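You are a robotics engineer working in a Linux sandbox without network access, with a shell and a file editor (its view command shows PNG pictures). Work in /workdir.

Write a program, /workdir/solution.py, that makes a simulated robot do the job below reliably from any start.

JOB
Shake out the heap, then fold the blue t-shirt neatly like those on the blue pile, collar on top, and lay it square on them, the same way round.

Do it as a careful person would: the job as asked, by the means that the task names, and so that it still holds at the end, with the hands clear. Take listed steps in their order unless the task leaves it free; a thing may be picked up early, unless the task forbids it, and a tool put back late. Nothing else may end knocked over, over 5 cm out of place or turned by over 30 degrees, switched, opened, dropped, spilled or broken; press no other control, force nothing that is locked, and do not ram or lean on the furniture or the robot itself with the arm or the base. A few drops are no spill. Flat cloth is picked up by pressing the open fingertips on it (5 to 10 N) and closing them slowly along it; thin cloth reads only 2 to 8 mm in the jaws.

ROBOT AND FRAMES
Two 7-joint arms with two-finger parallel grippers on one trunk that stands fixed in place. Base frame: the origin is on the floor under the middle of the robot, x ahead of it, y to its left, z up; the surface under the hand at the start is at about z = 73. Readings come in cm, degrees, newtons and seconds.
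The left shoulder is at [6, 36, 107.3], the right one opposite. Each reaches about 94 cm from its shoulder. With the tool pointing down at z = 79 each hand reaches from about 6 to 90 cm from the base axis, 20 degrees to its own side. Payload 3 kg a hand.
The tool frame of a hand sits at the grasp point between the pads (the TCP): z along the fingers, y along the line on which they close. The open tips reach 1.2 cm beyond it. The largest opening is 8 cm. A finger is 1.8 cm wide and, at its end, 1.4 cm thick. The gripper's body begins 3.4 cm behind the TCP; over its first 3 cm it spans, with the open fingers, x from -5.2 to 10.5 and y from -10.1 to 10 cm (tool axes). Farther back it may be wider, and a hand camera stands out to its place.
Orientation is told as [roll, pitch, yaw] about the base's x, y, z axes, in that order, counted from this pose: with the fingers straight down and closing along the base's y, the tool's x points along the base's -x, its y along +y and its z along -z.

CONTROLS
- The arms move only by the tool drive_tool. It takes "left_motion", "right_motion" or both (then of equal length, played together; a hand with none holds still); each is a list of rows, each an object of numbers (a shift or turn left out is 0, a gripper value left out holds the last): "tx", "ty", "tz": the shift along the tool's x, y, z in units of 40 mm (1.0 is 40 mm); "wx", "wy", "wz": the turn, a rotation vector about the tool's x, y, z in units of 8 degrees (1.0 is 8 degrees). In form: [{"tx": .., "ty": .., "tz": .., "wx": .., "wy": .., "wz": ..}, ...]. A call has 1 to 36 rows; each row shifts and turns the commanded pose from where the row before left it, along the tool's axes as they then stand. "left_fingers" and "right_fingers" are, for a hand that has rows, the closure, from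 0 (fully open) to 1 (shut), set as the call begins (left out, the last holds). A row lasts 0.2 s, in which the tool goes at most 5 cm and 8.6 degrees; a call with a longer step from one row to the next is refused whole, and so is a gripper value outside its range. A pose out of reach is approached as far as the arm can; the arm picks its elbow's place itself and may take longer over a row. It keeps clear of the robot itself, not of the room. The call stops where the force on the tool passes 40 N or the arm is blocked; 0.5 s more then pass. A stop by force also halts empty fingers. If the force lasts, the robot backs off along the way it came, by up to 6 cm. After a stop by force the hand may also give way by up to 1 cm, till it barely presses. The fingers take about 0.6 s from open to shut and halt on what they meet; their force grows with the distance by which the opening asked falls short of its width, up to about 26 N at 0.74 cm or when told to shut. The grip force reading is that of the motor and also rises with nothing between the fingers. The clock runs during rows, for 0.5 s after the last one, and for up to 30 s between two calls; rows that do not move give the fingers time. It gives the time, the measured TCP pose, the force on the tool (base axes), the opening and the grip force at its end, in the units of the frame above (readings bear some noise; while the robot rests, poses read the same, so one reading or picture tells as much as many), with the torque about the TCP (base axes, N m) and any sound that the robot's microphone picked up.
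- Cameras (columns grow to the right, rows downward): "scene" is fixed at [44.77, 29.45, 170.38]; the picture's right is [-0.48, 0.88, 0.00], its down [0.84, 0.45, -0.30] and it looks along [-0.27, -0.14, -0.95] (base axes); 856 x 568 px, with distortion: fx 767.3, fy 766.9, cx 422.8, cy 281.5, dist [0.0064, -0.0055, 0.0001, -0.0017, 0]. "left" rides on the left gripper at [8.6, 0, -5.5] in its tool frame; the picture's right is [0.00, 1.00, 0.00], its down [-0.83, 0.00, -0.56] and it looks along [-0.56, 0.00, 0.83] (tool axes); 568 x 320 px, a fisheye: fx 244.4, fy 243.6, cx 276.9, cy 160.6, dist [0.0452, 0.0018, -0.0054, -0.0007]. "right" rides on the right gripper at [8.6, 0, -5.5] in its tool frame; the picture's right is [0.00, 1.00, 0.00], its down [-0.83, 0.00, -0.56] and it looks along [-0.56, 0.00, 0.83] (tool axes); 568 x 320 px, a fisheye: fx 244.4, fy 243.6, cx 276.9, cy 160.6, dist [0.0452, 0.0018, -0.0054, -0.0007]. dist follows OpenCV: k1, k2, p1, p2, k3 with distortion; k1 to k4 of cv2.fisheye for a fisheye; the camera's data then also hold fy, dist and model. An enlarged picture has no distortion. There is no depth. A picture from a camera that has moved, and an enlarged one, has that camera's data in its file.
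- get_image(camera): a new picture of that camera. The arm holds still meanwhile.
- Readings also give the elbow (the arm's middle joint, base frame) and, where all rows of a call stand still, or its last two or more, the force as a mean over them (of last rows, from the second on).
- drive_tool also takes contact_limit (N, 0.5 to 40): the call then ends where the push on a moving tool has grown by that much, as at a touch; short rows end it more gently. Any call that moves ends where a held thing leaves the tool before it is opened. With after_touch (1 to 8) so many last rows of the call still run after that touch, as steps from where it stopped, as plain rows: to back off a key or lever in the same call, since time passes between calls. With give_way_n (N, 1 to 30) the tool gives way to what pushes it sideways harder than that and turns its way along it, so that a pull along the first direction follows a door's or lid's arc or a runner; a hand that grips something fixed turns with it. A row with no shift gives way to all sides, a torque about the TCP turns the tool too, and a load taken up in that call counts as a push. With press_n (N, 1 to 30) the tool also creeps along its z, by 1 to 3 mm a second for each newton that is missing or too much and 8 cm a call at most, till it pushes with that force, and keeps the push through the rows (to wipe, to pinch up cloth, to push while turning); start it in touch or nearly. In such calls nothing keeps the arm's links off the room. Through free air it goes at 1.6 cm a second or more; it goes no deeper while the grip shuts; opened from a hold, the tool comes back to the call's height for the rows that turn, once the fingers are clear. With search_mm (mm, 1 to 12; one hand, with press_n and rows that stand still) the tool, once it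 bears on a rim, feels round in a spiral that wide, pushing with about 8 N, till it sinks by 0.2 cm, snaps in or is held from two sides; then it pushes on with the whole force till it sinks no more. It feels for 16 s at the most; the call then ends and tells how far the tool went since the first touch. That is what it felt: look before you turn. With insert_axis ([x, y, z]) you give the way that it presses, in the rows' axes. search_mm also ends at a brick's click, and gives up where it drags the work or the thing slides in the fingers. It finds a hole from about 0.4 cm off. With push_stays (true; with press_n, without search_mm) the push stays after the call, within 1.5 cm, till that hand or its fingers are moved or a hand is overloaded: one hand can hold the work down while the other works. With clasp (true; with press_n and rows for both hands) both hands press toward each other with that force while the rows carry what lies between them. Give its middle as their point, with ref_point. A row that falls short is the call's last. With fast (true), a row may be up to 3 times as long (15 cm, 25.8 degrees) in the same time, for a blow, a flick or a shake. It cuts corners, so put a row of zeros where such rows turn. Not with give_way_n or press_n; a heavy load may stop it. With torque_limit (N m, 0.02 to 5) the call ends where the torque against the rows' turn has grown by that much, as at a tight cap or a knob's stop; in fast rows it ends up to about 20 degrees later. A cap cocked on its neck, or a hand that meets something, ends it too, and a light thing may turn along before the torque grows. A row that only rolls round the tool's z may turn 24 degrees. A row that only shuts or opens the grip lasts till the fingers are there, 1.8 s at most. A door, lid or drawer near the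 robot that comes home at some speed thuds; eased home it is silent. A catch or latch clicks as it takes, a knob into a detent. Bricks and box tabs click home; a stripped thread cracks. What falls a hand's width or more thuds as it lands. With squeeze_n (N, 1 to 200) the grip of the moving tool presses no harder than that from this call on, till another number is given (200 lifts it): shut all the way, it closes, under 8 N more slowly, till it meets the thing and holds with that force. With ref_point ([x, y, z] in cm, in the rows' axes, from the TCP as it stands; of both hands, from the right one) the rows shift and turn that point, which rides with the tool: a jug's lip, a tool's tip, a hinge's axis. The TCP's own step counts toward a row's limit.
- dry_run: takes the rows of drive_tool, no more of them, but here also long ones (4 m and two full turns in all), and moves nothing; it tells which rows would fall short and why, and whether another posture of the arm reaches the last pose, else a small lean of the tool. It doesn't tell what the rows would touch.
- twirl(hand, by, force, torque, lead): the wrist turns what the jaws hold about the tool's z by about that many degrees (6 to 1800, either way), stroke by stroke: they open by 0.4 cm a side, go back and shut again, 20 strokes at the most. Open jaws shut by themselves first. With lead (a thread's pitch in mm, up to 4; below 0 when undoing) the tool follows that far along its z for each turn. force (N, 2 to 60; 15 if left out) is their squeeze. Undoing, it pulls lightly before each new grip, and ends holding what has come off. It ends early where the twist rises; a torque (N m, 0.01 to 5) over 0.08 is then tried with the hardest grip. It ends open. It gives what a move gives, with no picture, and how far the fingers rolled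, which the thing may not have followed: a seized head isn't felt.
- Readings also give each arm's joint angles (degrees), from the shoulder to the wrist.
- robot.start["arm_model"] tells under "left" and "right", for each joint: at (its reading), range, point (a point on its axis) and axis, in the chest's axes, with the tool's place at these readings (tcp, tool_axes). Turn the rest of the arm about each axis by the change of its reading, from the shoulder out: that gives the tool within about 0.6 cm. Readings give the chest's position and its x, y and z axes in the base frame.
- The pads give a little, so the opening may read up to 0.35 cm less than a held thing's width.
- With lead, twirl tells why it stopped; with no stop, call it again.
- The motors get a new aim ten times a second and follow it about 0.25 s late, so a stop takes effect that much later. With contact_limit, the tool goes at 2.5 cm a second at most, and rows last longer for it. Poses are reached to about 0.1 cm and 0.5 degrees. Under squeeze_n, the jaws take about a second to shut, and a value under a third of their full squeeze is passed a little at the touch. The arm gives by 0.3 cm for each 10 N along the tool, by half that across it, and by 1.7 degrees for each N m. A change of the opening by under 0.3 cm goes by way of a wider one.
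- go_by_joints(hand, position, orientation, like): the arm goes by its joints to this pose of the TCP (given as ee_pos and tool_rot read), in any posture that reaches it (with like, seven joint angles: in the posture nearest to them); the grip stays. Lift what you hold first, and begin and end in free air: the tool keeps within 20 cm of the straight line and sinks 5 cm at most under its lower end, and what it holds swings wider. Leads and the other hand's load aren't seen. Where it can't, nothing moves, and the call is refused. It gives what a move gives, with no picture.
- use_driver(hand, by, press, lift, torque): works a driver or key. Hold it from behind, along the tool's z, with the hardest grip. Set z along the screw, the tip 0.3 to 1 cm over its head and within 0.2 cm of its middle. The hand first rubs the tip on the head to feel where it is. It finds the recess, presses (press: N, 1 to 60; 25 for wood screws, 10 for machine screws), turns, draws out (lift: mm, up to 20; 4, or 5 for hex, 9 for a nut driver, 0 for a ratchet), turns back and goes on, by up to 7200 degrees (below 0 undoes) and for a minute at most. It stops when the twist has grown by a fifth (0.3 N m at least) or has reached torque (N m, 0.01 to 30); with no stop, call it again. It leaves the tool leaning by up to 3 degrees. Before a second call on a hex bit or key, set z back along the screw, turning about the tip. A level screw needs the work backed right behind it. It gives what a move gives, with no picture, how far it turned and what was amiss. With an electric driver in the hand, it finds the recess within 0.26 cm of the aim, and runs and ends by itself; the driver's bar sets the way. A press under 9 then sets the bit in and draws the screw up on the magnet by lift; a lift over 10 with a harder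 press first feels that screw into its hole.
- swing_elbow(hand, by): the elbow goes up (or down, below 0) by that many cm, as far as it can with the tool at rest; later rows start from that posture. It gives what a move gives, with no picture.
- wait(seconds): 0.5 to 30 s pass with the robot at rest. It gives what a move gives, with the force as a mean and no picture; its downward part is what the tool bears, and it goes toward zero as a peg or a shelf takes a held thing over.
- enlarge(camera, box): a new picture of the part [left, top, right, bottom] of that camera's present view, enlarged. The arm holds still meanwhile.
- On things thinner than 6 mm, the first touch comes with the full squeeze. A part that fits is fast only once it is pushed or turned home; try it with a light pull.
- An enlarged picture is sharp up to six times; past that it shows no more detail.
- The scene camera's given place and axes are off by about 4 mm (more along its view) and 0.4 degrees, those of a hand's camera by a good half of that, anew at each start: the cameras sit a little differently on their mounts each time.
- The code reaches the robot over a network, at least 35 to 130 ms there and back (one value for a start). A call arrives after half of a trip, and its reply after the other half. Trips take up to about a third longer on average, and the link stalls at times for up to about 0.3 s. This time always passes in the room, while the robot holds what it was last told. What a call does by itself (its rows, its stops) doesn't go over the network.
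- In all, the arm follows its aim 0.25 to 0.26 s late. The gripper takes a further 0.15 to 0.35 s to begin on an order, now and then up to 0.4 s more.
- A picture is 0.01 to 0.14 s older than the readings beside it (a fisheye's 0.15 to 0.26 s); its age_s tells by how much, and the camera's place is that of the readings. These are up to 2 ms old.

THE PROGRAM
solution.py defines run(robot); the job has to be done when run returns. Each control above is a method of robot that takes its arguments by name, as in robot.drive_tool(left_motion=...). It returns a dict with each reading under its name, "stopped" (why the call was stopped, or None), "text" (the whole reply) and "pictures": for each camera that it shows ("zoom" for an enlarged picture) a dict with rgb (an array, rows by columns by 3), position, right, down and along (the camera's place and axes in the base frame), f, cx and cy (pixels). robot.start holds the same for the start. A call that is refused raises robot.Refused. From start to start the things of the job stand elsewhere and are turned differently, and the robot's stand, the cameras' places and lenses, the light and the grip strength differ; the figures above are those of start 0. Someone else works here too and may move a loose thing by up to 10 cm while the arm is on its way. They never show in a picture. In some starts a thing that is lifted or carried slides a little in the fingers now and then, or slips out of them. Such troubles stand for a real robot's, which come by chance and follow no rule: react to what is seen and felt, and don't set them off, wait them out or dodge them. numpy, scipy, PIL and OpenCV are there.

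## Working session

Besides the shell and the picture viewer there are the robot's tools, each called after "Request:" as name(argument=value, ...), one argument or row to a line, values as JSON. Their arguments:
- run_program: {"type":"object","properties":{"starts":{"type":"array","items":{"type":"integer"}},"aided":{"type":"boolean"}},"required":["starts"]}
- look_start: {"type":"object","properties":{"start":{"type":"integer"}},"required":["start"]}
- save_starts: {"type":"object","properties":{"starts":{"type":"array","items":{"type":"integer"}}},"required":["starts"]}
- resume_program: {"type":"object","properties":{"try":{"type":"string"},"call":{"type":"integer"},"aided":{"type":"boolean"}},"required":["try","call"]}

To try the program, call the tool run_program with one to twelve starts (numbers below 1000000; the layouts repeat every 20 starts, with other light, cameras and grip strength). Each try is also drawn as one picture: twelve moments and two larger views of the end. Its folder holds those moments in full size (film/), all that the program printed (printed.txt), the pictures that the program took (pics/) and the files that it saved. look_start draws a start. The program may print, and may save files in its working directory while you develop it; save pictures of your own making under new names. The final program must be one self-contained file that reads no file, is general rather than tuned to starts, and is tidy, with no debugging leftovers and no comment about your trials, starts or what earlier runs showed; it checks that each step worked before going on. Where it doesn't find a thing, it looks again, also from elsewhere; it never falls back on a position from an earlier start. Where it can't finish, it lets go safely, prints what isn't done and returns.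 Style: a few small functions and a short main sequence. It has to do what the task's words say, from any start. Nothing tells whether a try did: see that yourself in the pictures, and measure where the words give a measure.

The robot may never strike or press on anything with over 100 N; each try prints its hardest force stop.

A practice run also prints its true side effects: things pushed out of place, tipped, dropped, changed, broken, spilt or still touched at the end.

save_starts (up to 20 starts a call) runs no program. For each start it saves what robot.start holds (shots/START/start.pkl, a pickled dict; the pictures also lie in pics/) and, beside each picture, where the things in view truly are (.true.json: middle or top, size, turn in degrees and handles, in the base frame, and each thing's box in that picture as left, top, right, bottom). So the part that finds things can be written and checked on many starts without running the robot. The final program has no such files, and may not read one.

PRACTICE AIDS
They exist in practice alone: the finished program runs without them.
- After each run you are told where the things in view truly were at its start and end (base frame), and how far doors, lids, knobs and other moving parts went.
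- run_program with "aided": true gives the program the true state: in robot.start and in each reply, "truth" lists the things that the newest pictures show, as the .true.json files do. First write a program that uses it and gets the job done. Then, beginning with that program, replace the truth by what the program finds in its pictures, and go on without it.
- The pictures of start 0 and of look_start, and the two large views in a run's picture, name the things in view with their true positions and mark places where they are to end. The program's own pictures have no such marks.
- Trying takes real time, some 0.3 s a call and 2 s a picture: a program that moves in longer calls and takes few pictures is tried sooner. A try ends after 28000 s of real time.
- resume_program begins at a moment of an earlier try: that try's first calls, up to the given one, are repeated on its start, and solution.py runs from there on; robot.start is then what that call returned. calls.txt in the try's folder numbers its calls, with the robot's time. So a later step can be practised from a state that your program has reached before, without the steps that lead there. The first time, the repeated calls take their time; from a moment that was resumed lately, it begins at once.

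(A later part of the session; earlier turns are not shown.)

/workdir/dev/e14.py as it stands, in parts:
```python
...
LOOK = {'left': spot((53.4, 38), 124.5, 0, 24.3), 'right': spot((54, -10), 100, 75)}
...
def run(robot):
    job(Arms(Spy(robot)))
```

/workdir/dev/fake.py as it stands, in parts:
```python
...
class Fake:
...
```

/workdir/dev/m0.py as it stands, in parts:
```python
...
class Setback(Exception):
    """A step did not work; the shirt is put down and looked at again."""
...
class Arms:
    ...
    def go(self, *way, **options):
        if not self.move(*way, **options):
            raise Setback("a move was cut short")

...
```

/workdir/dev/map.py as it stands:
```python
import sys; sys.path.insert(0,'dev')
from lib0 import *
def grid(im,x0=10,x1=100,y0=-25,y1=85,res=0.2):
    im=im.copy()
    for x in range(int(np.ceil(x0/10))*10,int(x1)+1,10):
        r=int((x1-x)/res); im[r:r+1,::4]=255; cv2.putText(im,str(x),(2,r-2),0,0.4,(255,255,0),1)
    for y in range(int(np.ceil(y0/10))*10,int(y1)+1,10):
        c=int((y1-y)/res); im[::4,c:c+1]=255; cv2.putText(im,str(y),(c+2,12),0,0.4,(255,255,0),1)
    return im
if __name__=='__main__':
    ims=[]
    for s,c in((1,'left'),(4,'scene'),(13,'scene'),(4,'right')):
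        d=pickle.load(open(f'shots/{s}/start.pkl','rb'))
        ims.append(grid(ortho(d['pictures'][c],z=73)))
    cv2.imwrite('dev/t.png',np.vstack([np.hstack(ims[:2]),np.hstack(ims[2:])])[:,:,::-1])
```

```bash
cd /workdir && ls dev runs && cat dev/m0.py dev/dbg.py dev/e14.py dev/fake.py
```

```text
dev:
dbg.py
drymap.py
e1.py
e10.py
e11.py
e12.py
e13.py
e14.py
e2.py
e3.py
e4.py
e5.py
e6.py
e7.py
e8.py
e9.py
fake.py
lib0.py
lib1.py
m0.py
map.py
orth.py
ov.py
ov0.png
ov1.png
ov2.png
ov3.png
ov4.png
sheet.py
t.png
t2.png

runs:
002_start0
003_start0
003_start12
003_start5
004_start0
005_start0
005_start1
005_start12
005_start4
005_start5
005_start7
006_start12
007_start12
008_start12
009_start12
010_start12
011_start12
012_start12
013_start0
014_start12
015_start12
016_start12
017_start12
018_start0
019_start12
import cv2
import numpy as np
from scipy.optimize import brentq
from scipy.spatial.transform import Rotation

HANDS = ("left", "right")
SHOULDER = {"left": np.array([6.0, 36.0, 107.3]), "right": np.array([6.0, -36.0, 107.3])}
TABLE = 73.0
TOOL_DOWN = np.diag([-1.0, 1.0, -1.0])


class Setback(Exception):
    """A step did not work; the shirt is put down and looked at again."""


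# ---------------------------------------------------------------- geometry

def heading(degrees):
    return np.array([np.cos(np.radians(degrees)), np.sin(np.radians(degrees))])


def bearing(vector):
    return float(np.degrees(np.arctan2(vector[1], vector[0])))


def wrap(angle, middle=0.0, period=360.0):
    return (angle - middle + period / 2) % period - period / 2 + middle


def length(vector):
    return np.linalg.norm(vector, axis=-1)


def rotation(roll, pitch, yaw):
    return Rotation.from_euler("xyz", [roll, pitch, yaw], degrees=True).as_matrix() @ TOOL_DOWN


def spot(xy, z, yaw, pitch=0.0, roll=0.0):
    """A waypoint of one hand."""
    return np.array([xy[0], xy[1], z, roll, pitch, yaw], float)


def pair(middle, z, line, span, splay=0.0, tip=0.0):
    """Waypoints of both hands; line is the bearing from the right hand to the left one.

    splay leans the wrists apart, tip points the fingers to the left of the line."""
    half = heading(line) * span / 2
    return {"left": spot(middle + half, z, line - 180, -splay, -tip),
            "right": spot(middle - half, z, line, -splay, tip)}


def tool_pose(hand, point):
    """Position and axes at a waypoint, leaned outward as far as the arm's length demands."""
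    position, axes = point[:3], rotation(*point[3:])
    out = heading(bearing(position - SHOULDER[hand]))

    def leaned(degrees):
        return Rotation.from_rotvec(np.radians(degrees) * np.array([out[1], -out[0], 0])).as_matrix() @ axes

    def excess(degrees):
        fingers = leaned(degrees)[:, 2]
        arm = position - 20.7 * fingers - SHOULDER[hand]
        along = arm @ fingers
        return np.hypot(along, length(arm - along * fingers) - 8.8) - 70.6

    if excess(0) <= 0:
        return position, axes
    return position, leaned(brentq(excess, 0, 60) if excess(60) < 0 else 60)


# ---------------------------------------------------------------- arms

class Arms:
    """Moves the hands through waypoints and keeps the latest readings."""

    def __init__(self, robot):
        self.robot = robot
        self.state = robot.start
        self.at = {h: np.r_[self.state[h + "_ee_pos"], self.state[h + "_tool_rot"]] for h in HANDS}
        self.aim = {h: self.measured(h) for h in HANDS}

    def measured(self, hand):
        return np.array(self.state[hand + "_ee_pos"]), rotation(*self.state[hand + "_tool_rot"])

    def width(self, hand):
        return self.state[hand + "_width"]

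    def rows(self, hand, poses):
        rows, (position, axes) = [], self.aim[hand]
        for target, turned in poses:
            shift = axes.T @ (target - position) / 4
            turn = Rotation.from_matrix(axes.T @ turned).as_rotvec(degrees=True) / 8
            rows.append(dict(zip(("tx", "ty", "tz", "wx", "wy", "wz"), map(float, np.r_[shift, turn]))))
            position, axes = target, turned
        return rows

    def legs(self, way, step, turn):
        """Cuts a way (a list of {hand: waypoint}) into poses a row apart."""
        here = dict(self.at)
        hands = [h for h in HANDS if any(h in point for point in way)]
        poses = {h: [self.aim[h]] for h in hands}
        for point in way:
            goal = {**here, **point}
            for count in range(1, 200):
                trial = {h: [tool_pose(h, here[h] + (goal[h] - here[h]) * k / count) for k in range(1, count + 1)]
                         for h in hands}
                if all(length(b[0] - a[0]) <= step and np.trace(a[1].T @ b[1]) >= 1 + 2 * np.cos(np.radians(turn))
                       for h in hands for a, b in zip(poses[h][-1:] + trial[h], trial[h])):
                    break
            for h in hands:
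                poses[h] += trial[h]
            here = goal
        return {h: poses[h][1:] for h in hands}, here

    def can(self, *way):
        poses, _ = self.legs(way, 16, 50)
        reply = self.robot.dry_run(**{h + "_motion": self.rows(h, poses[h]) for h in poses})
        return "fall short" not in reply["text"]

    def drive(self, poses, gap=None, **options):
        """Plays rows; tells whether they ran to their end."""
        if gap is not None:
            options.update({h + "_fingers": 1 - gap / 8 for h in poses})
        self.state = self.robot.drive_tool(**{h + "_motion": self.rows(h, poses[h]) for h in poses}, **options)
        whole = not self.state["stopped"] and "out of reach" not in self.state["text"]
        for h in poses:
            self.aim[h] = poses[h][-1] if whole and "press_n" not in options else self.measured(h)
            self.at[h] = np.r_[self.aim[h][0], self.at[h][3:]]
        return whole

    def move(self, *way, step=4.8, **options):
        poses, end = self.legs(way, step, 8.4)
        for first in range(0, len(next(iter(poses.values()))), 36):
            if not self.drive({h: poses[h][first:first + 36] for h in poses}, **options):
                for h in poses:
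                    roll, pitch, yaw = self.state[h + "_tool_rot"]
                    self.at[h][3:] = roll, pitch, wrap(yaw, (self.at[h][5] + end[h][5]) / 2)
                return False
        self.at = end
        return True

    def go(self, *way, **options):
        if not self.move(*way, **options):
            raise Setback("a move was cut short")

    def stay(self, hands, rows=1, **options):
        return self.drive({h: [self.aim[h]] * rows for h in hands}, **options)

    def raised(self, hands, by, shift=(0, 0)):
        return {h: self.at[h] + np.r_[shift, by, 0, 0, 0] for h in hands}


# ---- development hooks
import time, pickle, re, sys
def say(*a):
    with open('log.txt', 'a') as f: print(*a, file=f)
class Spy:
    def __init__(s, r): s.r = r; s.start = r.start; s.Refused = r.Refused; s.t0 = time.time(); s.n = 0; s.k = 0; s.last = r.start; s.tag = ''
    def __getattr__(s, name):
        def call(**kw):
            f = sys._getframe(1); names = []
            while f and len(names) < 9:
                if f.f_code.co_name not in ('drive', 'move', 'go', 'stay', '<genexpr>', 'call', 'run', '<module>', '<lambda>', 'job') and f.f_code.co_filename == sys._getframe(0).f_code.co_filename: names.append(f.f_code.co_name)
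                f = f.f_back
            who = '<'.join(names[:2]); s.k += 1
            try: l = getattr(s.r, name)(**kw)
            except s.Refused as e:
                say(f'#{s.k} [{who}] REFUSED {name} {e}'); raise
            if name == 'dry_run':
                if 'every row' not in l['text']: say(f'#{s.k} [{who}] dry', l['text'][:200])
            elif name in ('get_image', 'enlarge'):
                s.n += 1; c = kw['camera']
                pickle.dump((l['pictures']['zoom' if name == 'enlarge' else c], l.get('truth'), {k: v for k, v in s.last.items() if k != 'pictures'}), open(f'p{s.n:02d}_{c}.pkl', 'wb'))
                t = [t for t in l.get('truth') or [] if t['name'] == 'blue t-shirt']
                say(f'#{s.k} [{who}] PIC {s.n}', *([t[0]['own_corners'], t[0]['neck'], t[0]['lies_open'], t[0]['top_z']] if t else []))
            else:
                s.last = l
                hs = [h for h in HANDS if h+'_motion' in kw or kw.get('hand') == h]
                notes = [x[:230] for x in l['text'].split('\n') if not re.match(r'(clock|left_|right_|chest|left joints|right joints|stops so|hardest)', x)]
                if name != 'wait' or notes: say(f"#{s.k} [{who}] {time.time()-s.t0:.0f}r {l['clock']}s", *[f"|{h[0]} {np.round(l[h+'_ee_pos'],1).tolist()} {np.round(l[h+'_tool_rot']).astype(int).tolist()} F{l[h+'_ft_force']} w{l[h+'_width']}".replace(', ', ',') for h in hs], *notes)
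            return l
        return call


def project(cam, points):
    x, y, z = (np.asarray(points - cam["position"]) @ np.array([cam["right"], cam["down"], cam["along"]]).T).T
    r = np.hypot(x, y) + 1e-9; t = np.arctan2(r, z); k = cam['dist']
    s = t * (1 + k[0]*t**2 + k[1]*t**4 + k[2]*t**6 + k[3]*t**8) / r
    return np.stack([cam['f']*x*s + cam['cx'], cam['fy']*y*s + cam['cy']], -1)
GRID = np.stack(np.meshgrid(np.arange(18, 80, .2), np.arange(-22, 74, .2), indexing='ij'), -1)
def silhouette(cam, z, near):
    P = np.concatenate([GRID, np.full(GRID.shape[:2]+(1,), z)], -1)
    uv = project(cam, P.reshape(-1, 3)).reshape(GRID.shape).astype(np.float32)
    f = np.log(cv2.GaussianBlur(cv2.remap(cam['rgb'], uv[..., 0], uv[..., 1], cv2.INTER_LINEAR), (0, 0), 0.7).astype(np.float32)+6)
    m = (f[..., 2]-f[..., 1] > 0.17) & (f[..., 2]-f[..., 0] > 0.3) | (f[..., 0]-f[..., 1] > 0.6) & (f[..., 2] > f[..., 1]-0.05)
    m &= (GRID[..., 1] > 14) & (GRID[..., 1] < 69) & (GRID[..., 0] < 73.4)
    m = cv2.morphologyEx(cv2.morphologyEx(m.astype(np.uint8), cv2.MORPH_CLOSE, np.ones((5, 5))), cv2.MORPH_OPEN, np.ones((3, 3)))
    n, lab, st, _ = cv2.connectedComponentsWithStats(m)
    return GRID[lab == 1+np.argmax(st[1:, 4])]
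LOOK = {'left': spot((53.4, 38), 124.5, 0, 24.3), 'right': spot((54, -10), 100, 75)}
def look(A):
    A.go(LOOK, gap=8); A.robot.wait(seconds=0.5)
    r = A.robot.get_image(camera='left')
    t = [t for t in r['truth'] if t['name'] == 'blue t-shirt'][0]
    p = max([t for t in r['truth'] if t['name'].startswith('folded')], key=lambda t: t['centre'][2])
    return r['pictures']['left'], np.array(t['own_corners']+[t['neck']])[:, :2], t['lies_open'], p
def pinch(A, pts, gap, z0=74.8):
    up = {h: p+[0, 0, 9, 0, 0, 0] for h, p in pts.items()}
    A.go(up, {h: np.r_[p[:2], z0, p[3:]] for h, p in pts.items()}, gap=gap)
    A.stay(list(pts), 3, press_n=3.5)
    A.stay(list(pts), 3, press_n=3.5, gap=0)
    return min(A.width(h) for h in pts) > 0.1
def side(A, sgn, gap, inside, tip):
    cam, (H, h, S, s, N), op, _ = look(A)
    a = np.array(A.axis); u = np.array([a[1], -a[0]])*sgn
    if sgn > 0:
        M = (H+h)/2; A.axis = a = (N-M)/length(N-M); u = np.array([a[1], -a[0]])*sgn; A.O = N
    else:
        M = N-a*41
    pts = silhouette(cam, 73.4, None); U, V = (pts-M) @ u, (pts-M) @ a
    v0 = np.percentile(V, 0.3)
    vs = (v0+2.0, 28.5); edge = [U[abs(V-v) < 0.6].max() for v in vs]; say('edges', edge, v0, M, a)
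    line = bearing(a); u0 = [e-inside+gap/2 for e in edge]
    def at(us, z, t=0): return {'right': spot(M+a*vs[0]+u*us[0], z, line, 0, -t*sgn), 'left': spot(M+a*vs[1]+u*us[1], z, line-180, 0, t*sgn)}
    if not pinch(A, at(u0, 75), gap): raise SystemExit
    land = [gap/2-0.2+2*9.4-0.8-(x-gap/2) for x in u0]; u0, land = np.array(u0), np.array(land); say(u0, land)
    way = []
    for t in np.linspace(0, np.pi, 7)[1:]:
        w = at(u0+(land-u0)*(1-np.cos(t))/2, 74.5+0.7*t/np.pi, tip*t/np.pi)
        w['right'][2] += 3*np.sin(t); w['left'][2] += 8.5*np.sin(t); way.append(w)
    A.go(*way, step=3)
    A.stay(HANDS, 1, gap=2.0)
    A.go(at(land-3.5, 75.2, tip), at(land-4, 85, 0), step=2.5)
def job(A):
    for h, like in (('right', [28, 4, 0, 124, 0, 51, -46]), ('left', [-2, 0, 0, 93, 0, 111, 0])):
        w = LOOK[h]; A.state = A.robot.go_by_joints(hand=h, position=list(w[:3]), orientation=list(w[3:]), like=like); A.at[h] = w.copy(); A.aim[h] = tool_pose(h, w)
    pr, pl = np.array([30.8, 20.6]), np.array([53.2, 31.6])
    if not pinch(A, {'right': spot(pr, 75, 24), 'left': spot(pl, 75, -90)}, 4.0): return
    c = np.array([30.3, 37.6]); line = 95; d = heading(line-90); far = np.array([70.5, 33.])
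    A.go({'left': spot(pl+[0, 6], 92, -110), 'right': spot(pr+[0, 6], 92, 40)}, pair(np.array([58., 35]), 120, line, 26))
    sp = 26.0
    A.go(pair(far, 118, line, sp), pair(far+[1, 0], 112.5, line, sp), pair(far-[7, -1], 108, line, sp), pair(c+5*d, 80, line, sp), pair(c, 74.9, line, sp), step=3.8)
    A.stay(HANDS, 1, gap=3.5)
    A.go(A.raised(HANDS, 0, -2*d), A.raised(HANDS, 10, -1*d), step=3)
    A.axis = heading(83)
    cam, (H, h, S, s, N), op, _ = look(A)
    r = A.robot.enlarge(camera='left', box=[150, 0, 410, 260])
    if op < 0.85: return
    side(A, 1, 3.2, 2.6, 25)
    side(A, -1, 4.5, 3.5, 0)
    cam, (H, h, S, s, N), op, _ = look(A)
    pts = silhouette(cam, 73.6, None); (cx, cy), (w, l), t = cv2.minAreaRect(pts.astype(np.float32))
    ax = wrap(t, 90, 90); a = heading(ax); u = heading(ax-90); V, U = pts @ a, pts @ u; say('strip', cx, cy, w, l, ax)
    v0 = np.percentile(V, 0.5); sel = abs(V-v0-2) < 1; lo, hi = U[sel].min(), U[sel].max(); say('hem', lo, hi)
    m = a*(v0+1.3)+u*(lo+hi)/2; line = ax-90; sp = hi-lo-3.2
    if not pinch(A, pair(m, 75, line, sp, 10), 4.0, 75.1): return
    way = [pair(m+a*1, 80, line, sp, 10), pair(m-a*11.5, 87, line, sp, 10)]
    way += [pair(m-a*(1+15.7*np.cos(t)), 75.8+13*np.sin(t), line, sp, 10) for t in np.radians([75, 105, 135, 160, 180])]
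    A.go(*way, step=3.5)
    A.stay(HANDS, 1, gap=2.0)
    A.go(A.raised(HANDS, 0, 3*a), A.raised(HANDS, 10, 1*a), step=2.5)
    cam, (H, h, S, s, N), op, p = look(A)
    pts = silhouette(cam, 74.2, None); (cx, cy), (w, l), t = cv2.minAreaRect(pts.astype(np.float32))
    ax = wrap(t, 90, 90); a = heading(ax); u = heading(ax-90); V, U = pts @ a, pts @ u; say('packet', cx, cy, w, l, ax)
    v0 = np.percentile(V, 0.5); sel = abs(V-v0-2.5) < 1; lo, hi = U[sel].min(), U[sel].max()
    m = a*(v0+1.5)+u*(lo+hi)/2; line = ax-90; sp = hi-lo-4.5
    if not pinch(A, pair(m, 75, line, sp, 10), 5.0, 75.8): return
    c = np.array(p['centre'][:2]); d = heading(p['yaw']+90); l2 = p['yaw']+180
    A.go(pair(m+a*2, 84, line, sp, 10), pair(m+a*8, 94, line, sp, 10), pair(m+a*8, 101, line, sp, 10), pair(c+d*16, 101, l2, sp, 10), step=4)
    A.robot.get_image(camera='left')
    A.go(pair(c+d*16, 96, l2, sp, 10), pair(c+d*8, 92, l2, sp, 10), pair(c-d*2, 85, l2, sp, 10, -15), pair(c-d*9.7, 79.2, l2, sp, 10, -30), step=3)
    A.stay(HANDS, 1, gap=2.5)
    A.go(A.raised(HANDS, 0.3, -3*d), pair(c-d*15, 90, l2, sp+2, 10), step=2.5)
    A.go({'left': spot(c+[4, 0], 104, 0, 34), 'right': spot(c+[-6, -24], 92, 75, -31)}, gap=8); A.robot.wait(seconds=0.5)
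    A.robot.get_image(camera='left'); A.robot.get_image(camera='right')
def run(robot):
    job(Arms(Spy(robot)))
# a kinematic stand-in for checking code paths offline
import numpy as np, pickle, copy
from scipy.spatial.transform import Rotation as Rot
R0=np.diag([-1.,1,-1])
class Refused(Exception): pass
class Fake:
    Refused=Refused
    def __init__(s, pics, start='shots/12/start.pkl'):
        s.start=pickle.load(open(start,'rb')); s.pics=list(pics); s.t=0
        s.p={h:np.array(s.start[h+'_ee_pos']) for h in('left','right')}; s.R={h:Rot.from_euler('xyz',s.start[h+'_tool_rot'],degrees=True).as_matrix()@R0 for h in s.p}; s.w={h:8. for h in s.p}
    def reply(s,stopped=None):
        d={k:v for k,v in s.start.items() if k!='pictures'}; d.update(text='',stopped=stopped,clock=round(s.t,1))
        for h in s.p: d[h+'_ee_pos']=s.p[h].tolist(); d[h+'_tool_rot']=Rot.from_matrix(s.R[h]@R0.T).as_euler('xyz',degrees=True).tolist(); d[h+'_width']=s.w[h]
        return d
    def drive_tool(s,**k):
        n=set(); stop=None
        for h in s.p:
            rows=k.get(h+'_motion')
            if rows is None: assert h+'_fingers' not in k; continue
            assert 1<=len(rows)<=36; n.add(len(rows)); f=3 if k.get('fast') else 1
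            if k.get('contact_limit'): rows=rows[:max(1,len(rows)//2)]; stop='touch'
            for r in rows:
                t=np.array([r.get(x,0) for x in('tx','ty','tz')])*4; w=np.array([r.get(x,0) for x in('wx','wy','wz')])*8
                assert np.linalg.norm(t)<=5*f and np.linalg.norm(w)<=8.6*f,(t,w)
                s.p[h]=s.p[h]+s.R[h]@t; s.R[h]=s.R[h]@Rot.from_rotvec(w,degrees=True).as_matrix()
                assert s.p[h][2]>74 and s.p[h][2]<142,s.p[h]
            if h+'_fingers' in k: assert 0<=k[h+'_fingers']<=1; s.w[h]=max(0.4,8*(1-k[h+'_fingers']))
        assert len(n)==1; s.t+=0.6+0.2*n.pop(); return s.reply(stop)
    def dry_run(s,**k):
        assert all(1<=len(v)<=36 for v in k.values()); return {'text':'every row is in reach'}
    def wait(s,seconds): s.t+=seconds; return s.reply()
    def go_by_joints(s,hand,position,orientation,like=None):
        s.p[hand]=np.array(position,float); s.R[hand]=Rot.from_euler('xyz',orientation,degrees=True).as_matrix()@R0; s.t+=3; return s.reply()
    def get_image(s,camera):
        c,t,_=pickle.load(open(s.pics.pop(0) if len(s.pics)>1 else s.pics[0],'rb')); d=s.reply(); d.update(pictures={camera:c,'zoom':c},truth=t); return d
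    def enlarge(s,camera,box): return s.get_image(camera)
```

```bash
cd /workdir && cat runs/019_start12/log.txt | head -60; ls runs/019_start12 runs/015_start12 runs/017_start12; cat dev/orth.py; cat dev/sheet.py; sed -n 25,45p runs/005_start12/calls.txt
```

```text
[reset] 4r 69.3s |r [54.0,-10.0,100.0] [0,0,75] F[0.3,-0.3,0.3] w7.98
[27.3, 4.3, 1.2, 124.2, -0.1, 51.4, -46.6]
[reset] 8r 72.5s |l [54.0,38.0,114.6] [0,34,0] F[-0.4,0.4,0.1] w7.97
[-4.2, 9.1, 2.5, 93.8, -1.4, 111.4, -1.6]
[to] 17r 76.0s |l [53.2,31.6,75.2] [0,0,-90] F[-0.4,-0.5,0.2] w3.97 |r [30.9,21.0,75.5] [0,0,24] F[0.2,-0.2,0.5] w4.0
[press] 31r 77.2s |r [30.8,21.0,75.1] [0,0,24] F[0.8,-0.3,-0.3] w4.0 |l [53.2,31.6,74.9] [0,0,-90] F[0.7,0.8,0.8] w3.97
[close] 71r 80.6s |r [30.9,21.0,74.7] [0,0,24] F[-1.5,-0.5,3.7] w0.52 |l [53.2,31.6,74.7] [0,0,-90] F[-1.1,1.1,4.1] w0.39
[lift] 131r 84.2s |l [56.2,56.4,121.0] [0,0,-82] F[0.6,-1.9,-0.1] w0.38 |r [59.6,30.5,121.0] [-34,-27,106] F[-0.9,1.2,0.3] w0.51
[stretch] 151r 85.5s |l [56.1,57.1,120.9] [0,0,-82] F[-0.5,-3.9,0.0] w0.38 |r [59.5,29.9,120.7] [-32,-26,106] F[-1.4,3.6,0.1] w0.51 stopped in row 2 (left hand): the force on the tool changed by as much as was asked; the commanded pose now lies on the row's line, as far along as the tool got
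w 13.290776091953298
[ease] 160r 86.3s |l [56.1,56.9,121.0] [0,0,-82] F[0.5,-1.9,0.4] w0.38 |r [60.0,30.5,121.1] [-33,-27,106] F[0.1,2.7,-1.0] w0.51
[shake] 180r 87.7s |l [56.1,56.9,121.2] [0,0,-82] F[1.0,-2.8,0.3] w0.38 |r [60.2,30.2,121.3] [-33,-27,106] F[-0.4,2.7,1.6] w0.51
   truth 1 left [[62.1, 24.8, 97.0], [61.5, 29.9, 119.0], [58.3, 55.8, 118.4], [52.5, 47.6, 80.2]] [56.1, 64.1, 99.2] 0.14
[lay] 224r 90.7s |l [69.1,56.3,117.6] [0,0,-82] F[0.0,-2.3,-0.3] w0.38 |r [69.5,29.8,118.5] [-45,-29,110] F[-0.3,2.1,0.8] w0.5 right hand out of reach, approached as far as the arm can: row 4 (row 4: the arm is stretched; short by 3.3 cm and 3.0 degrees)
[open] 252r 91.9s |l [69.2,56.4,117.6] [0,0,-82] F[0.2,0.7,-0.1] w4.01 |r [69.6,29.8,118.5] [-45,-29,110] F[0.8,-1.0,-0.6] w3.96
[up] 270r 95.5s |l [28.4,52.8,86.0] [0,0,-82] F[-0.6,0.9,-0.4] w4.01 |r [31.8,26.6,85.9] [0,0,98] F[0.4,0.7,-0.5] w3.96
[view] 275r 99.1s |l [53.9,37.7,114.6] [0,34,0] F[0.0,-0.2,-0.6] w8.0 |r [54.2,-9.9,100.1] [0,0,75] F[0.2,-0.1,-0.7] w3.96
   truth 2 left [[79.3, 22.0, 76.2], [80.3, 24.5, 77.1], [76.9, 50.9, 76.3], [61.7, 43.4, 73.3]] [68.4, 56.6, 73.5] 0.3
runs/015_start12:
calls.txt
film
film.png
log.txt
p01_half_left.pkl
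p02_hang_scene.pkl
p03_hang_left.pkl
p04_hang_right.pkl
p05_end_left.pkl
p06_end_right.pkl
pics
printed.txt
solution.py

runs/017_start12:
calls.txt
film
film.png
log.txt
p01_dragged_left.pkl
p02_hang_left.pkl
p03_hang_right.pkl
p04_half_left.pkl
p05_half_right.pkl
p06_end_left.pkl
p07_end_right.pkl
pics
printed.txt
solution.py

runs/019_start12:
calls.txt
film
film.png
log.txt
p01_two_left.pkl
p02_flat_left.pkl
pics
printed.txt
solution.py
zoom.pkl
import sys; sys.path.insert(0,'dev')
from lib0 import *
from map import grid
# orth.py cols res files
cols,res=int(sys.argv[1]),float(sys.argv[2]); ims=[]
B=dict(x0=18,x1=80,y0=8,y1=74,res=res)
for f in sys.argv[3:]:
    c,t,l=pickle.load(open(f,'rb'))
    im=ortho(c,z=73.4,**B); im=np.clip(im*(125/np.median(im[...,1][im[...,1]>0]+1.)),0,255).astype(np.uint8); im=grid(im,**B)
    for th in t or []:
        if th['name']=='blue t-shirt':
            for k,p in zip('HhSsN',th['own_corners']+[th['neck']]):
                q=(int((74-p[1])/res),int((80-p[0])/res)); cv2.circle(im,q,2,(255,0,0),-1); cv2.putText(im,k,(q[0]+3,q[1]),0,0.45,(255,160,0),1)
    cv2.putText(im,f.split('runs/')[-1].replace('_start','/').replace('.pkl',''),(20,im.shape[0]-5),0,0.45,(0,255,255),1); ims.append(im)
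while len(ims)%cols: ims.append(np.zeros_like(ims[0]))
cv2.imwrite('dev/t.png',np.vstack([np.hstack(ims[i:i+cols]) for i in range(0,len(ims),cols)])[:,:,::-1])
import sys,glob,pickle,numpy as np,cv2,os
# sheet.py out cols width files...
out,cols,w=sys.argv[1],int(sys.argv[2]),int(sys.argv[3])
ims=[]
for f in sys.argv[4:]:
    im=pickle.load(open(f,'rb'))[0]['rgb'][:,:,::-1] if f.endswith('pkl') else cv2.imread(f)
    h=int(w*im.shape[0]/im.shape[1]); im=cv2.resize(im,(w,h),interpolation=cv2.INTER_AREA)
    cv2.putText(im,f.split('start')[-1].replace('.pkl','').replace('.png',''),(3,14),0,0.45,(0,255,255),1); ims.append(im)
H=max(i.shape[0] for i in ims)
ims=[np.pad(i,((0,H-i.shape[0]),(0,0),(0,0))) for i in ims]
while len(ims)%cols: ims.append(np.zeros_like(ims[0]))
cv2.imwrite(out,np.vstack([np.hstack(ims[i:i+cols]) for i in range(0,len(ims),cols)]))
25 57.5 s get_image
26 57.6 s get_image
27 57.7 s get_image
28 62.3 s drive_tool
29 66.1 s drive_tool
30 66.2 s get_image
31 66.3 s get_image
```

View /workdir/start0/pics/000_scene.png

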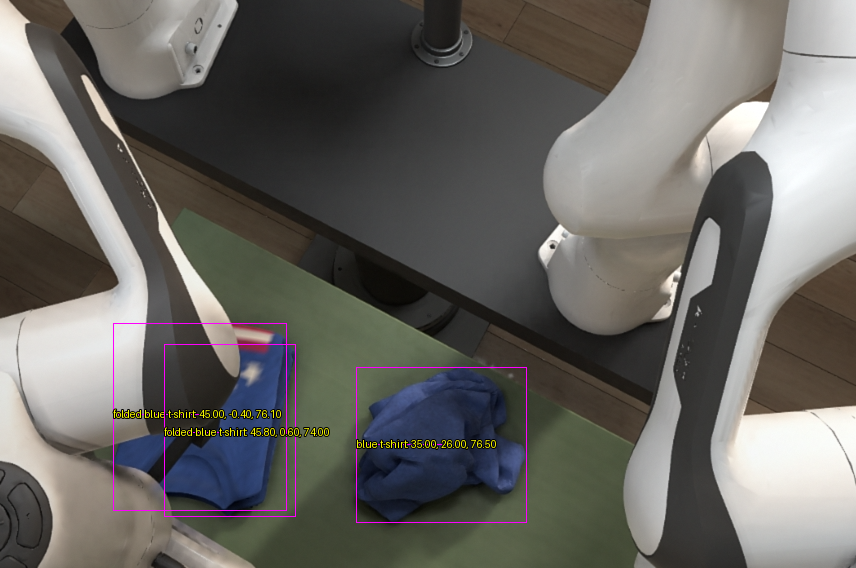

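```bash
cd /workdir && python - <<'E'
s=open('dev/m0.py').read()
s=s.replace("""            for count in range(1, 200):""","""            for count in range(1, 60):""")
s=s.replace("""                    break
            for h in hands:
                poses[h] += trial[h]""","""                    break
            else:
                raise Setback("a waypoint is out of reach")
            for h in hands:
                poses[h] += trial[h]""")
open('dev/m0.py','w').write(s)
E
cat dev/m0.py dev/dbg.py dev/e14.py > solution.py
mkdir -p /tmp/w && cd /tmp/w && cat > t.py <<'E'
import sys,os; sys.path[:0]=['/workdir','/workdir/dev']
import solution as S, numpy as np, fake
from solution import *
F=fake.Fake(['/workdir/runs/019_start12/p02_flat_left.pkl'],'/workdir/shots/12/start.pkl')
G=S.GRID
def rect(x0,x1,y0,y1): return G[(G[...,0]>x0)&(G[...,0]<x1)&(G[...,1]>y0)&(G[...,1]<y1)]
seq=[np.vstack([rect(30,60,21.5,62),rect(23,67,46,57)]),np.vstack([rect(30,54.4,21.5,62),rect(23,54,46,57)]),rect(35.6,54.4,21.5,62),rect(35.6,54.4,41,62)]
S.silhouette=lambda *a: seq.pop(0)
def look(A):
    A.go(LOOK,gap=8); return None,np.array([[30,21.5],[60,21.5],[59,59],[31,59],[45,62.]]),0.95,dict(centre=[50.6,1.2,76],yaw=-88)
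S.look=look
if os.path.exists('log.txt'): os.remove('log.txt')
S.run(F); print(open('log.txt').read())
E
python t.py
```

```text
#1 [] 0r 3s |r [54.0,-10.0,100.0] [0,0,75] F[0.1,-0.1,-0.6] w8.0 
#2 [] 0r 6s |l [53.4,38.0,124.5] [0,24,0] F[0.1,0.3,-0.3] w8.0 
#3 [pinch] 0r 9.4s |l [53.2,31.6,74.8] [0,0,-90] F[0.1,0.3,-0.3] w4.0 |r [30.8,20.6,74.8] [0,0,24] F[0.1,-0.1,-0.6] w4.0 
#4 [pinch] 0r 10.6s |l [53.2,31.6,74.8] [0,0,-90] F[0.1,0.3,-0.3] w4.0 |r [30.8,20.6,74.8] [0,0,24] F[0.1,-0.1,-0.6] w4.0 
#5 [pinch] 0r 11.8s |l [53.2,31.6,74.8] [0,0,-90] F[0.1,0.3,-0.3] w0.4 |r [30.8,20.6,74.8] [0,0,24] F[0.1,-0.1,-0.6] w0.4 
#6 [] 0r 15.4s |l [56.9,48.0,120.0] [0,0,-85] F[0.1,0.3,-0.3] w0.4 |r [59.1,22.0,120.0] [-13,-12,96] F[0.1,-0.1,-0.6] w0.4 
#7 [] 0r 20.4s |l [29.2,50.6,74.9] [0,0,-85] F[0.1,0.3,-0.3] w0.4 |r [31.4,24.6,74.9] [0,0,95] F[0.1,-0.1,-0.6] w0.4 
#8 [] 0r 21.2s |l [29.2,50.6,74.9] [0,0,-85] F[0.1,0.3,-0.3] w3.5 |r [31.4,24.6,74.9] [0,0,95] F[0.1,-0.1,-0.6] w3.5 
#9 [] 0r 22.8s |l [28.2,50.5,84.9] [0,0,-85] F[0.1,0.3,-0.3] w3.5 |r [30.4,24.6,84.9] [0,0,95] F[0.1,-0.1,-0.6] w3.5 
#10 [] 0r 25.6s |l [53.4,38.0,124.5] [0,24,0] F[0.1,0.3,-0.3] w8.0 |r [54.0,-10.0,100.0] [0,0,75] F[0.1,-0.1,-0.6] w8.0 
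#11 [] PIC 1 [[79.3, 22.0, 76.2], [80.3, 24.5, 77.1], [76.9, 50.9, 76.3], [61.7, 43.4, 73.3]] [68.4, 56.6, 73.5] 0.3 80.1
#12 [side] 0r 26.4s |l [53.4,38.0,124.5] [0,24,0] F[0.1,0.3,-0.3] w8.0 |r [54.0,-10.0,100.0] [0,0,75] F[0.1,-0.1,-0.6] w8.0 
edges [np.float64(14.99999999999985), np.float64(21.99999999999983)] 0.0999999999998451 [45.  21.5] [0. 1.]
#13 [pinch<side] 0r 29.8s |l [66.0,50.0,74.8] [0,0,-90] F[0.1,0.3,-0.3] w3.2 |r [59.0,23.6,74.8] [-3,-3,90] F[0.1,-0.1,-0.6] w3.2 
#14 [pinch<side] 0r 31.0s |l [66.0,50.0,74.8] [0,0,-90] F[0.1,0.3,-0.3] w3.2 |r [59.0,23.6,74.8] [-3,-3,90] F[0.1,-0.1,-0.6] w3.2 
#15 [pinch<side] 0r 32.2s |l [66.0,50.0,74.8] [0,0,-90] F[0.1,0.3,-0.3] w0.4 |r [59.0,23.6,74.8] [-3,-3,90] F[0.1,-0.1,-0.6] w0.4 
[14. 21.] [7.00000000e+00 1.70530257e-13]
#16 [side] 0r 35.2s |l [45.0,50.0,75.2] [25,0,-90] F[0.1,0.3,-0.3] w0.4 |r [52.0,23.6,75.2] [-25,0,90] F[0.1,-0.1,-0.6] w0.4 
#17 [side] 0r 36.0s |l [45.0,50.0,75.2] [25,0,-90] F[0.1,0.3,-0.3] w2.0 |r [52.0,23.6,75.2] [-25,0,90] F[0.1,-0.1,-0.6] w2.0 
#18 [side] 0r 37.8s |l [41.0,50.0,85.0] [0,0,-90] F[0.1,0.3,-0.3] w2.0 |r [48.0,23.6,85.0] [0,0,90] F[0.1,-0.1,-0.6] w2.0 
#19 [side] 0r 40.8s |l [53.4,38.0,124.5] [0,24,0] F[0.1,0.3,-0.3] w8.0 |r [54.0,-10.0,100.0] [0,0,75] F[0.1,-0.1,-0.6] w8.0 
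edges [np.float64(14.800000000000043), np.float64(21.80000000000002)] 0.5999999999998451 [45. 21.] [0. 1.]
#20 [pinch<side] 0r 44.2s |l [24.5,49.5,74.8] [0,0,-90] F[0.1,0.3,-0.3] w4.5 |r [31.4,23.6,74.8] [0,0,90] F[0.1,-0.1,-0.6] w4.5 
#21 [pinch<side] 0r 45.4s |l [24.5,49.5,74.8] [0,0,-90] F[0.1,0.3,-0.3] w4.5 |r [31.4,23.6,74.8] [0,0,90] F[0.1,-0.1,-0.6] w4.5 
#22 [pinch<side] 0r 46.6s |l [24.5,49.5,74.8] [0,0,-90] F[0.1,0.3,-0.3] w0.4 |r [31.4,23.6,74.8] [0,0,90] F[0.1,-0.1,-0.6] w0.4 
[13.55 20.55] [8.75 1.75]
#23 [side] 0r 49.6s |l [43.2,49.5,75.2] [0,0,-90] F[0.1,0.3,-0.3] w0.4 |r [36.3,23.6,75.2] [0,0,90] F[0.1,-0.1,-0.6] w0.4 
#24 [side] 0r 50.4s |l [43.2,49.5,75.2] [0,0,-90] F[0.1,0.3,-0.3] w2.0 |r [36.3,23.6,75.2] [0,0,90] F[0.1,-0.1,-0.6] w2.0 
#25 [side] 0r 52.2s |l [47.2,49.5,85.0] [0,0,-90] F[0.1,0.3,-0.3] w2.0 |r [40.3,23.6,85.0] [0,0,90] F[0.1,-0.1,-0.6] w2.0 
#26 [] 0r 55.2s |l [53.4,38.0,124.5] [0,24,0] F[0.1,0.3,-0.3] w8.0 |r [54.0,-10.0,100.0] [0,0,75] F[0.1,-0.1,-0.6] w8.0 
strip 45.10000228881836 41.79999542236328 40.399993896484375 18.599998474121094 90.0
hem 35.79999999999994 54.39999999999987
#27 [pinch] 0r 60.6s |l [52.8,23.1,75.1] [0,-10,180] F[0.1,0.3,-0.3] w4.0 |r [37.4,23.1,75.1] [0,-10,0] F[0.1,-0.1,-0.6] w4.0 
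#28 [pinch] 0r 61.8s |l [52.8,23.1,75.1] [0,-10,180] F[0.1,0.3,-0.3] w4.0 |r [37.4,23.1,75.1] [0,-10,0] F[0.1,-0.1,-0.6] w4.0 
#29 [pinch] 0r 63.0s |l [52.8,23.1,75.1] [0,-10,180] F[0.1,0.3,-0.3] w0.4 |r [37.4,23.1,75.1] [0,-10,0] F[0.1,-0.1,-0.6] w0.4 
#30 [] 0r 67.4s |l [52.8,37.8,75.8] [0,-10,-180] F[0.1,0.3,-0.3] w0.4 |r [37.4,37.8,75.8] [1,-11,0] F[0.1,-0.1,-0.6] w0.4 
#31 [] 0r 68.2s |l [52.8,37.8,75.8] [0,-10,-180] F[0.1,0.3,-0.3] w2.0 |r [37.4,37.8,75.8] [1,-11,0] F[0.1,-0.1,-0.6] w2.0 
#32 [] 0r 70.2s |l [52.8,38.8,85.8] [0,-10,-180] F[0.1,0.3,-0.3] w2.0 |r [37.4,38.8,85.8] [1,-10,0] F[0.1,-0.1,-0.6] w2.0 
#33 [] 0r 75.2s |l [53.4,38.0,124.5] [0,24,0] F[0.1,0.3,-0.3] w8.0 |r [54.0,-10.0,100.0] [0,0,75] F[0.1,-0.1,-0.6] w8.0 
packet 45.099998474121094 51.599998474121094 20.799999237060547 18.60000228881836 90.0
#34 [pinch] 0r 80.6s |l [52.1,42.7,75.8] [0,-10,180] F[0.1,0.3,-0.3] w5.0 |r [38.0,42.7,75.8] [19,-17,-5] F[0.1,-0.1,-0.6] w5.0 
#35 [pinch] 0r 81.8s |l [52.1,42.7,75.8] [0,-10,180] F[0.1,0.3,-0.3] w5.0 |r [38.0,42.7,75.8] [19,-17,-5] F[0.1,-0.1,-0.6] w5.0 
#36 [pinch] 0r 83.0s |l [52.1,42.7,75.8] [0,-10,180] F[0.1,0.3,-0.3] w0.4 |r [38.0,42.7,75.8] [19,-17,-5] F[0.1,-0.1,-0.6] w0.4 
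#37 [] 0r 90.8s |l [58.1,33.2,101.0] [0,-10,-142] F[0.1,0.3,-0.3] w0.4 |r [50.0,27.4,101.0] [0,-10,38] F[0.1,-0.1,-0.6] w0.4 
#38 [] 0r 97.0s |l [66.3,8.8,101.0] [0,-10,-88] F[0.1,0.3,-0.3] w0.4 |r [66.8,-5.3,101.0] [0,-10,92] F[0.1,-0.1,-0.6] w0.4 
#39 [] PIC 2 [[79.3, 22.0, 76.2], [80.3, 24.5, 77.1], [76.9, 50.9, 76.3], [61.7, 43.4, 73.3]] [68.4, 56.6, 73.5] 0.3 80.1
#40 [] 0r 100.4s |l [40.7,7.9,79.2] [30,-10,-88] F[0.1,0.3,-0.3] w0.4 |r [41.2,-6.2,79.2] [-30,-10,92] F[0.1,-0.1,-0.6] w0.4 
#41 [] 0r 101.2s |l [40.7,7.9,79.2] [30,-10,-88] F[0.1,0.3,-0.3] w2.5 |r [41.2,-6.2,79.2] [-30,-10,92] F[0.1,-0.1,-0.6] w2.5 
#42 [] 0r 103.2s |l [35.3,8.7,90.0] [0,-10,-88] F[0.1,0.3,-0.3] w2.5 |r [35.9,-7.4,90.0] [0,-10,92] F[0.1,-0.1,-0.6] w2.5 
#43 [] 0r 106.2s |l [54.6,1.2,104.0] [0,34,0] F[0.1,0.3,-0.3] w8.0 |r [44.6,-22.8,92.0] [0,-31,75] F[0.1,-0.1,-0.6] w8.0 
#44 [] 0r 106.7s 
#45 [] PIC 3 [[79.3, 22.0, 76.2], [80.3, 24.5, 77.1], [76.9, 50.9, 76.3], [61.7, 43.4, 73.3]] [68.4, 56.6, 73.5] 0.3 80.1
#46 [] PIC 4 [[79.3, 22.0, 76.2], [80.3, 24.5, 77.1], [76.9, 50.9, 76.3], [61.7, 43.4, 73.3]] [68.4, 56.6, 73.5] 0.3 80.1
```

Request:
resume_program(
  try="005_start12",
  call=31,
  aided=true,
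)

```text
start 12: the program crashed; ended at 97 s after 10 calls; force stops 0; side effects: none; picture: runs/020_start12/film.png
truly, at the start (base frame, cm): blue t-shirt middle [35.4, 28.7, 76.3], its own corners (two of the hem, then the upper outer ends) [[27.4, 27.8, 73.1], [34.5, 28.9, 73.1], [40.2, 18.8, 73.1], [29.8, 35.9, 73.1]], the middle of its top edge [43.9, 26.3, 73.5], 19% lying open; folded blue t-shirt middle [50.6, 1.2, 76.1], turned -88.0 degrees; folded blue t-shirt middle [51.6, 1.7, 74.0], turned -90.0 degrees; brass hasp pin middle [48.1, 67.0, 73.9], turned -90.0 degrees; blue star banner middle [82.9, 24.8, 75.1], its own corners [[81.7, 33.5, 73.1], [74.0, 24.7, 73.9], [91.1, 19.5, 73.1], [81.6, 32.8, 74.2]], 25% lying open
truly, at the end (base frame, cm): blue t-shirt middle [42.8, 41.2, 73.6], its own corners (two of the hem, then the upper outer ends) [[52.9, 17.3, 73.2], [30.7, 24.3, 74.3], [29.3, 48.1, 73.9], [61.9, 43.3, 73.1]], the middle of its top edge [46.8, 60.1, 73.4], 81% lying open; folded blue t-shirt middle [50.6, 1.2, 76.1], turned -88.0 degrees; folded blue t-shirt middle [51.6, 1.7, 74.0], turned -90.0 degrees; brass hasp pin middle [48.1, 67.0, 73.9], turned -90.0 degrees; cedar flag case middle [46.0, 81.8, 75.5], turned -90.0 degrees
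Traceback (most recent call last):
  File "solution.py", line 279, in run
    job(Arms(Spy(robot)))
    ~~~^^^^^^^^^^^^^^^^^^
  File "solution.py", line 248, in job
    cam, (H, h, S, s, N), op, _ = look(A)
                                  ~~~~^^^
  File "solution.py", line 204, in look
    A.go(LOOK, gap=8); A.robot.wait(seconds=0.5)
    ~~~~^^^^^^^^^^^^^
  File "solution.py", line 146, in go
    raise Setback("a move was cut short")
<run_path>.Setback: a move was cut short
```

```bash
cd /workdir && cat runs/020_start12/log.txt
```

```text
#1 [] 2r 69.3s |r [54.0,-10.0,100.0] [0,0,75] F[0.3,-0.3,0.3] w7.98
#2 [] 3r 72.5s |l [53.4,38.0,124.5] [0,24,0] F[-0.3,0.4,0.0] w7.97
#3 [pinch] 8r 76.0s |l [53.2,31.7,74.8] [0,0,-90] F[0.3,0.0,0.5] w3.99 |r [30.9,21.0,75.1] [0,0,24] F[-0.5,-0.1,-0.2] w4.02
#4 [pinch] 14r 77.2s |l [53.2,31.7,74.6] [0,0,-90] F[-0.5,0.7,4.0] w3.99 |r [30.9,20.9,74.6] [0,0,24] F[-0.2,-0.3,-0.5] w4.02
#5 [pinch] 29r 80.4s |l [53.2,31.7,74.6] [0,0,-90] F[-0.2,0.9,3.7] w0.49 |r [30.9,21.0,74.6] [0,0,24] F[-1.8,0.5,4.1] w0.62
#6 [] 55r 85.2s |l [56.8,48.0,120.0] [0,0,-85] F[0.6,-1.9,-0.3] w0.5 |r [59.4,22.1,119.8] [-13,-12,96] F[-1.4,2.8,-0.1] w0.55
#7 [] 87r 90.7s |l [28.9,50.2,75.0] [0,0,-85] F[1.8,-0.7,6.7] w0.51 |r [31.0,24.7,75.0] [0,0,95] F[0.6,1.8,5.7] w0.53
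#8 [] 99r 92.4s |l [28.9,50.1,75.0] [0,0,-85] F[0.3,-0.7,-0.3] w3.51 |r [31.1,24.7,74.9] [0,0,95] F[0.7,0.8,0.2] w3.5
#9 [] 116r 95.7s |l [28.2,50.4,84.8] [0,0,-85] F[0.5,-0.2,-0.9] w3.51 |r [30.6,24.5,84.7] [0,0,95] F[0.3,-0.1,0.3] w3.5
#10 [look] 118r 97.0s |l [31.6,48.7,90.0] [1,3,-73] F[0.0,-0.8,-0.5] w8.02 |r [34.7,18.2,87.3] [0,0,92] F[1.2,0.2,-0.6] w7.99 left hand out of reach, approached as far as the arm can: row 2 (row 2: joint 5, 6 at its end (1 is at the shoulder); short by 2.3 cm and 4.0 degrees)
```

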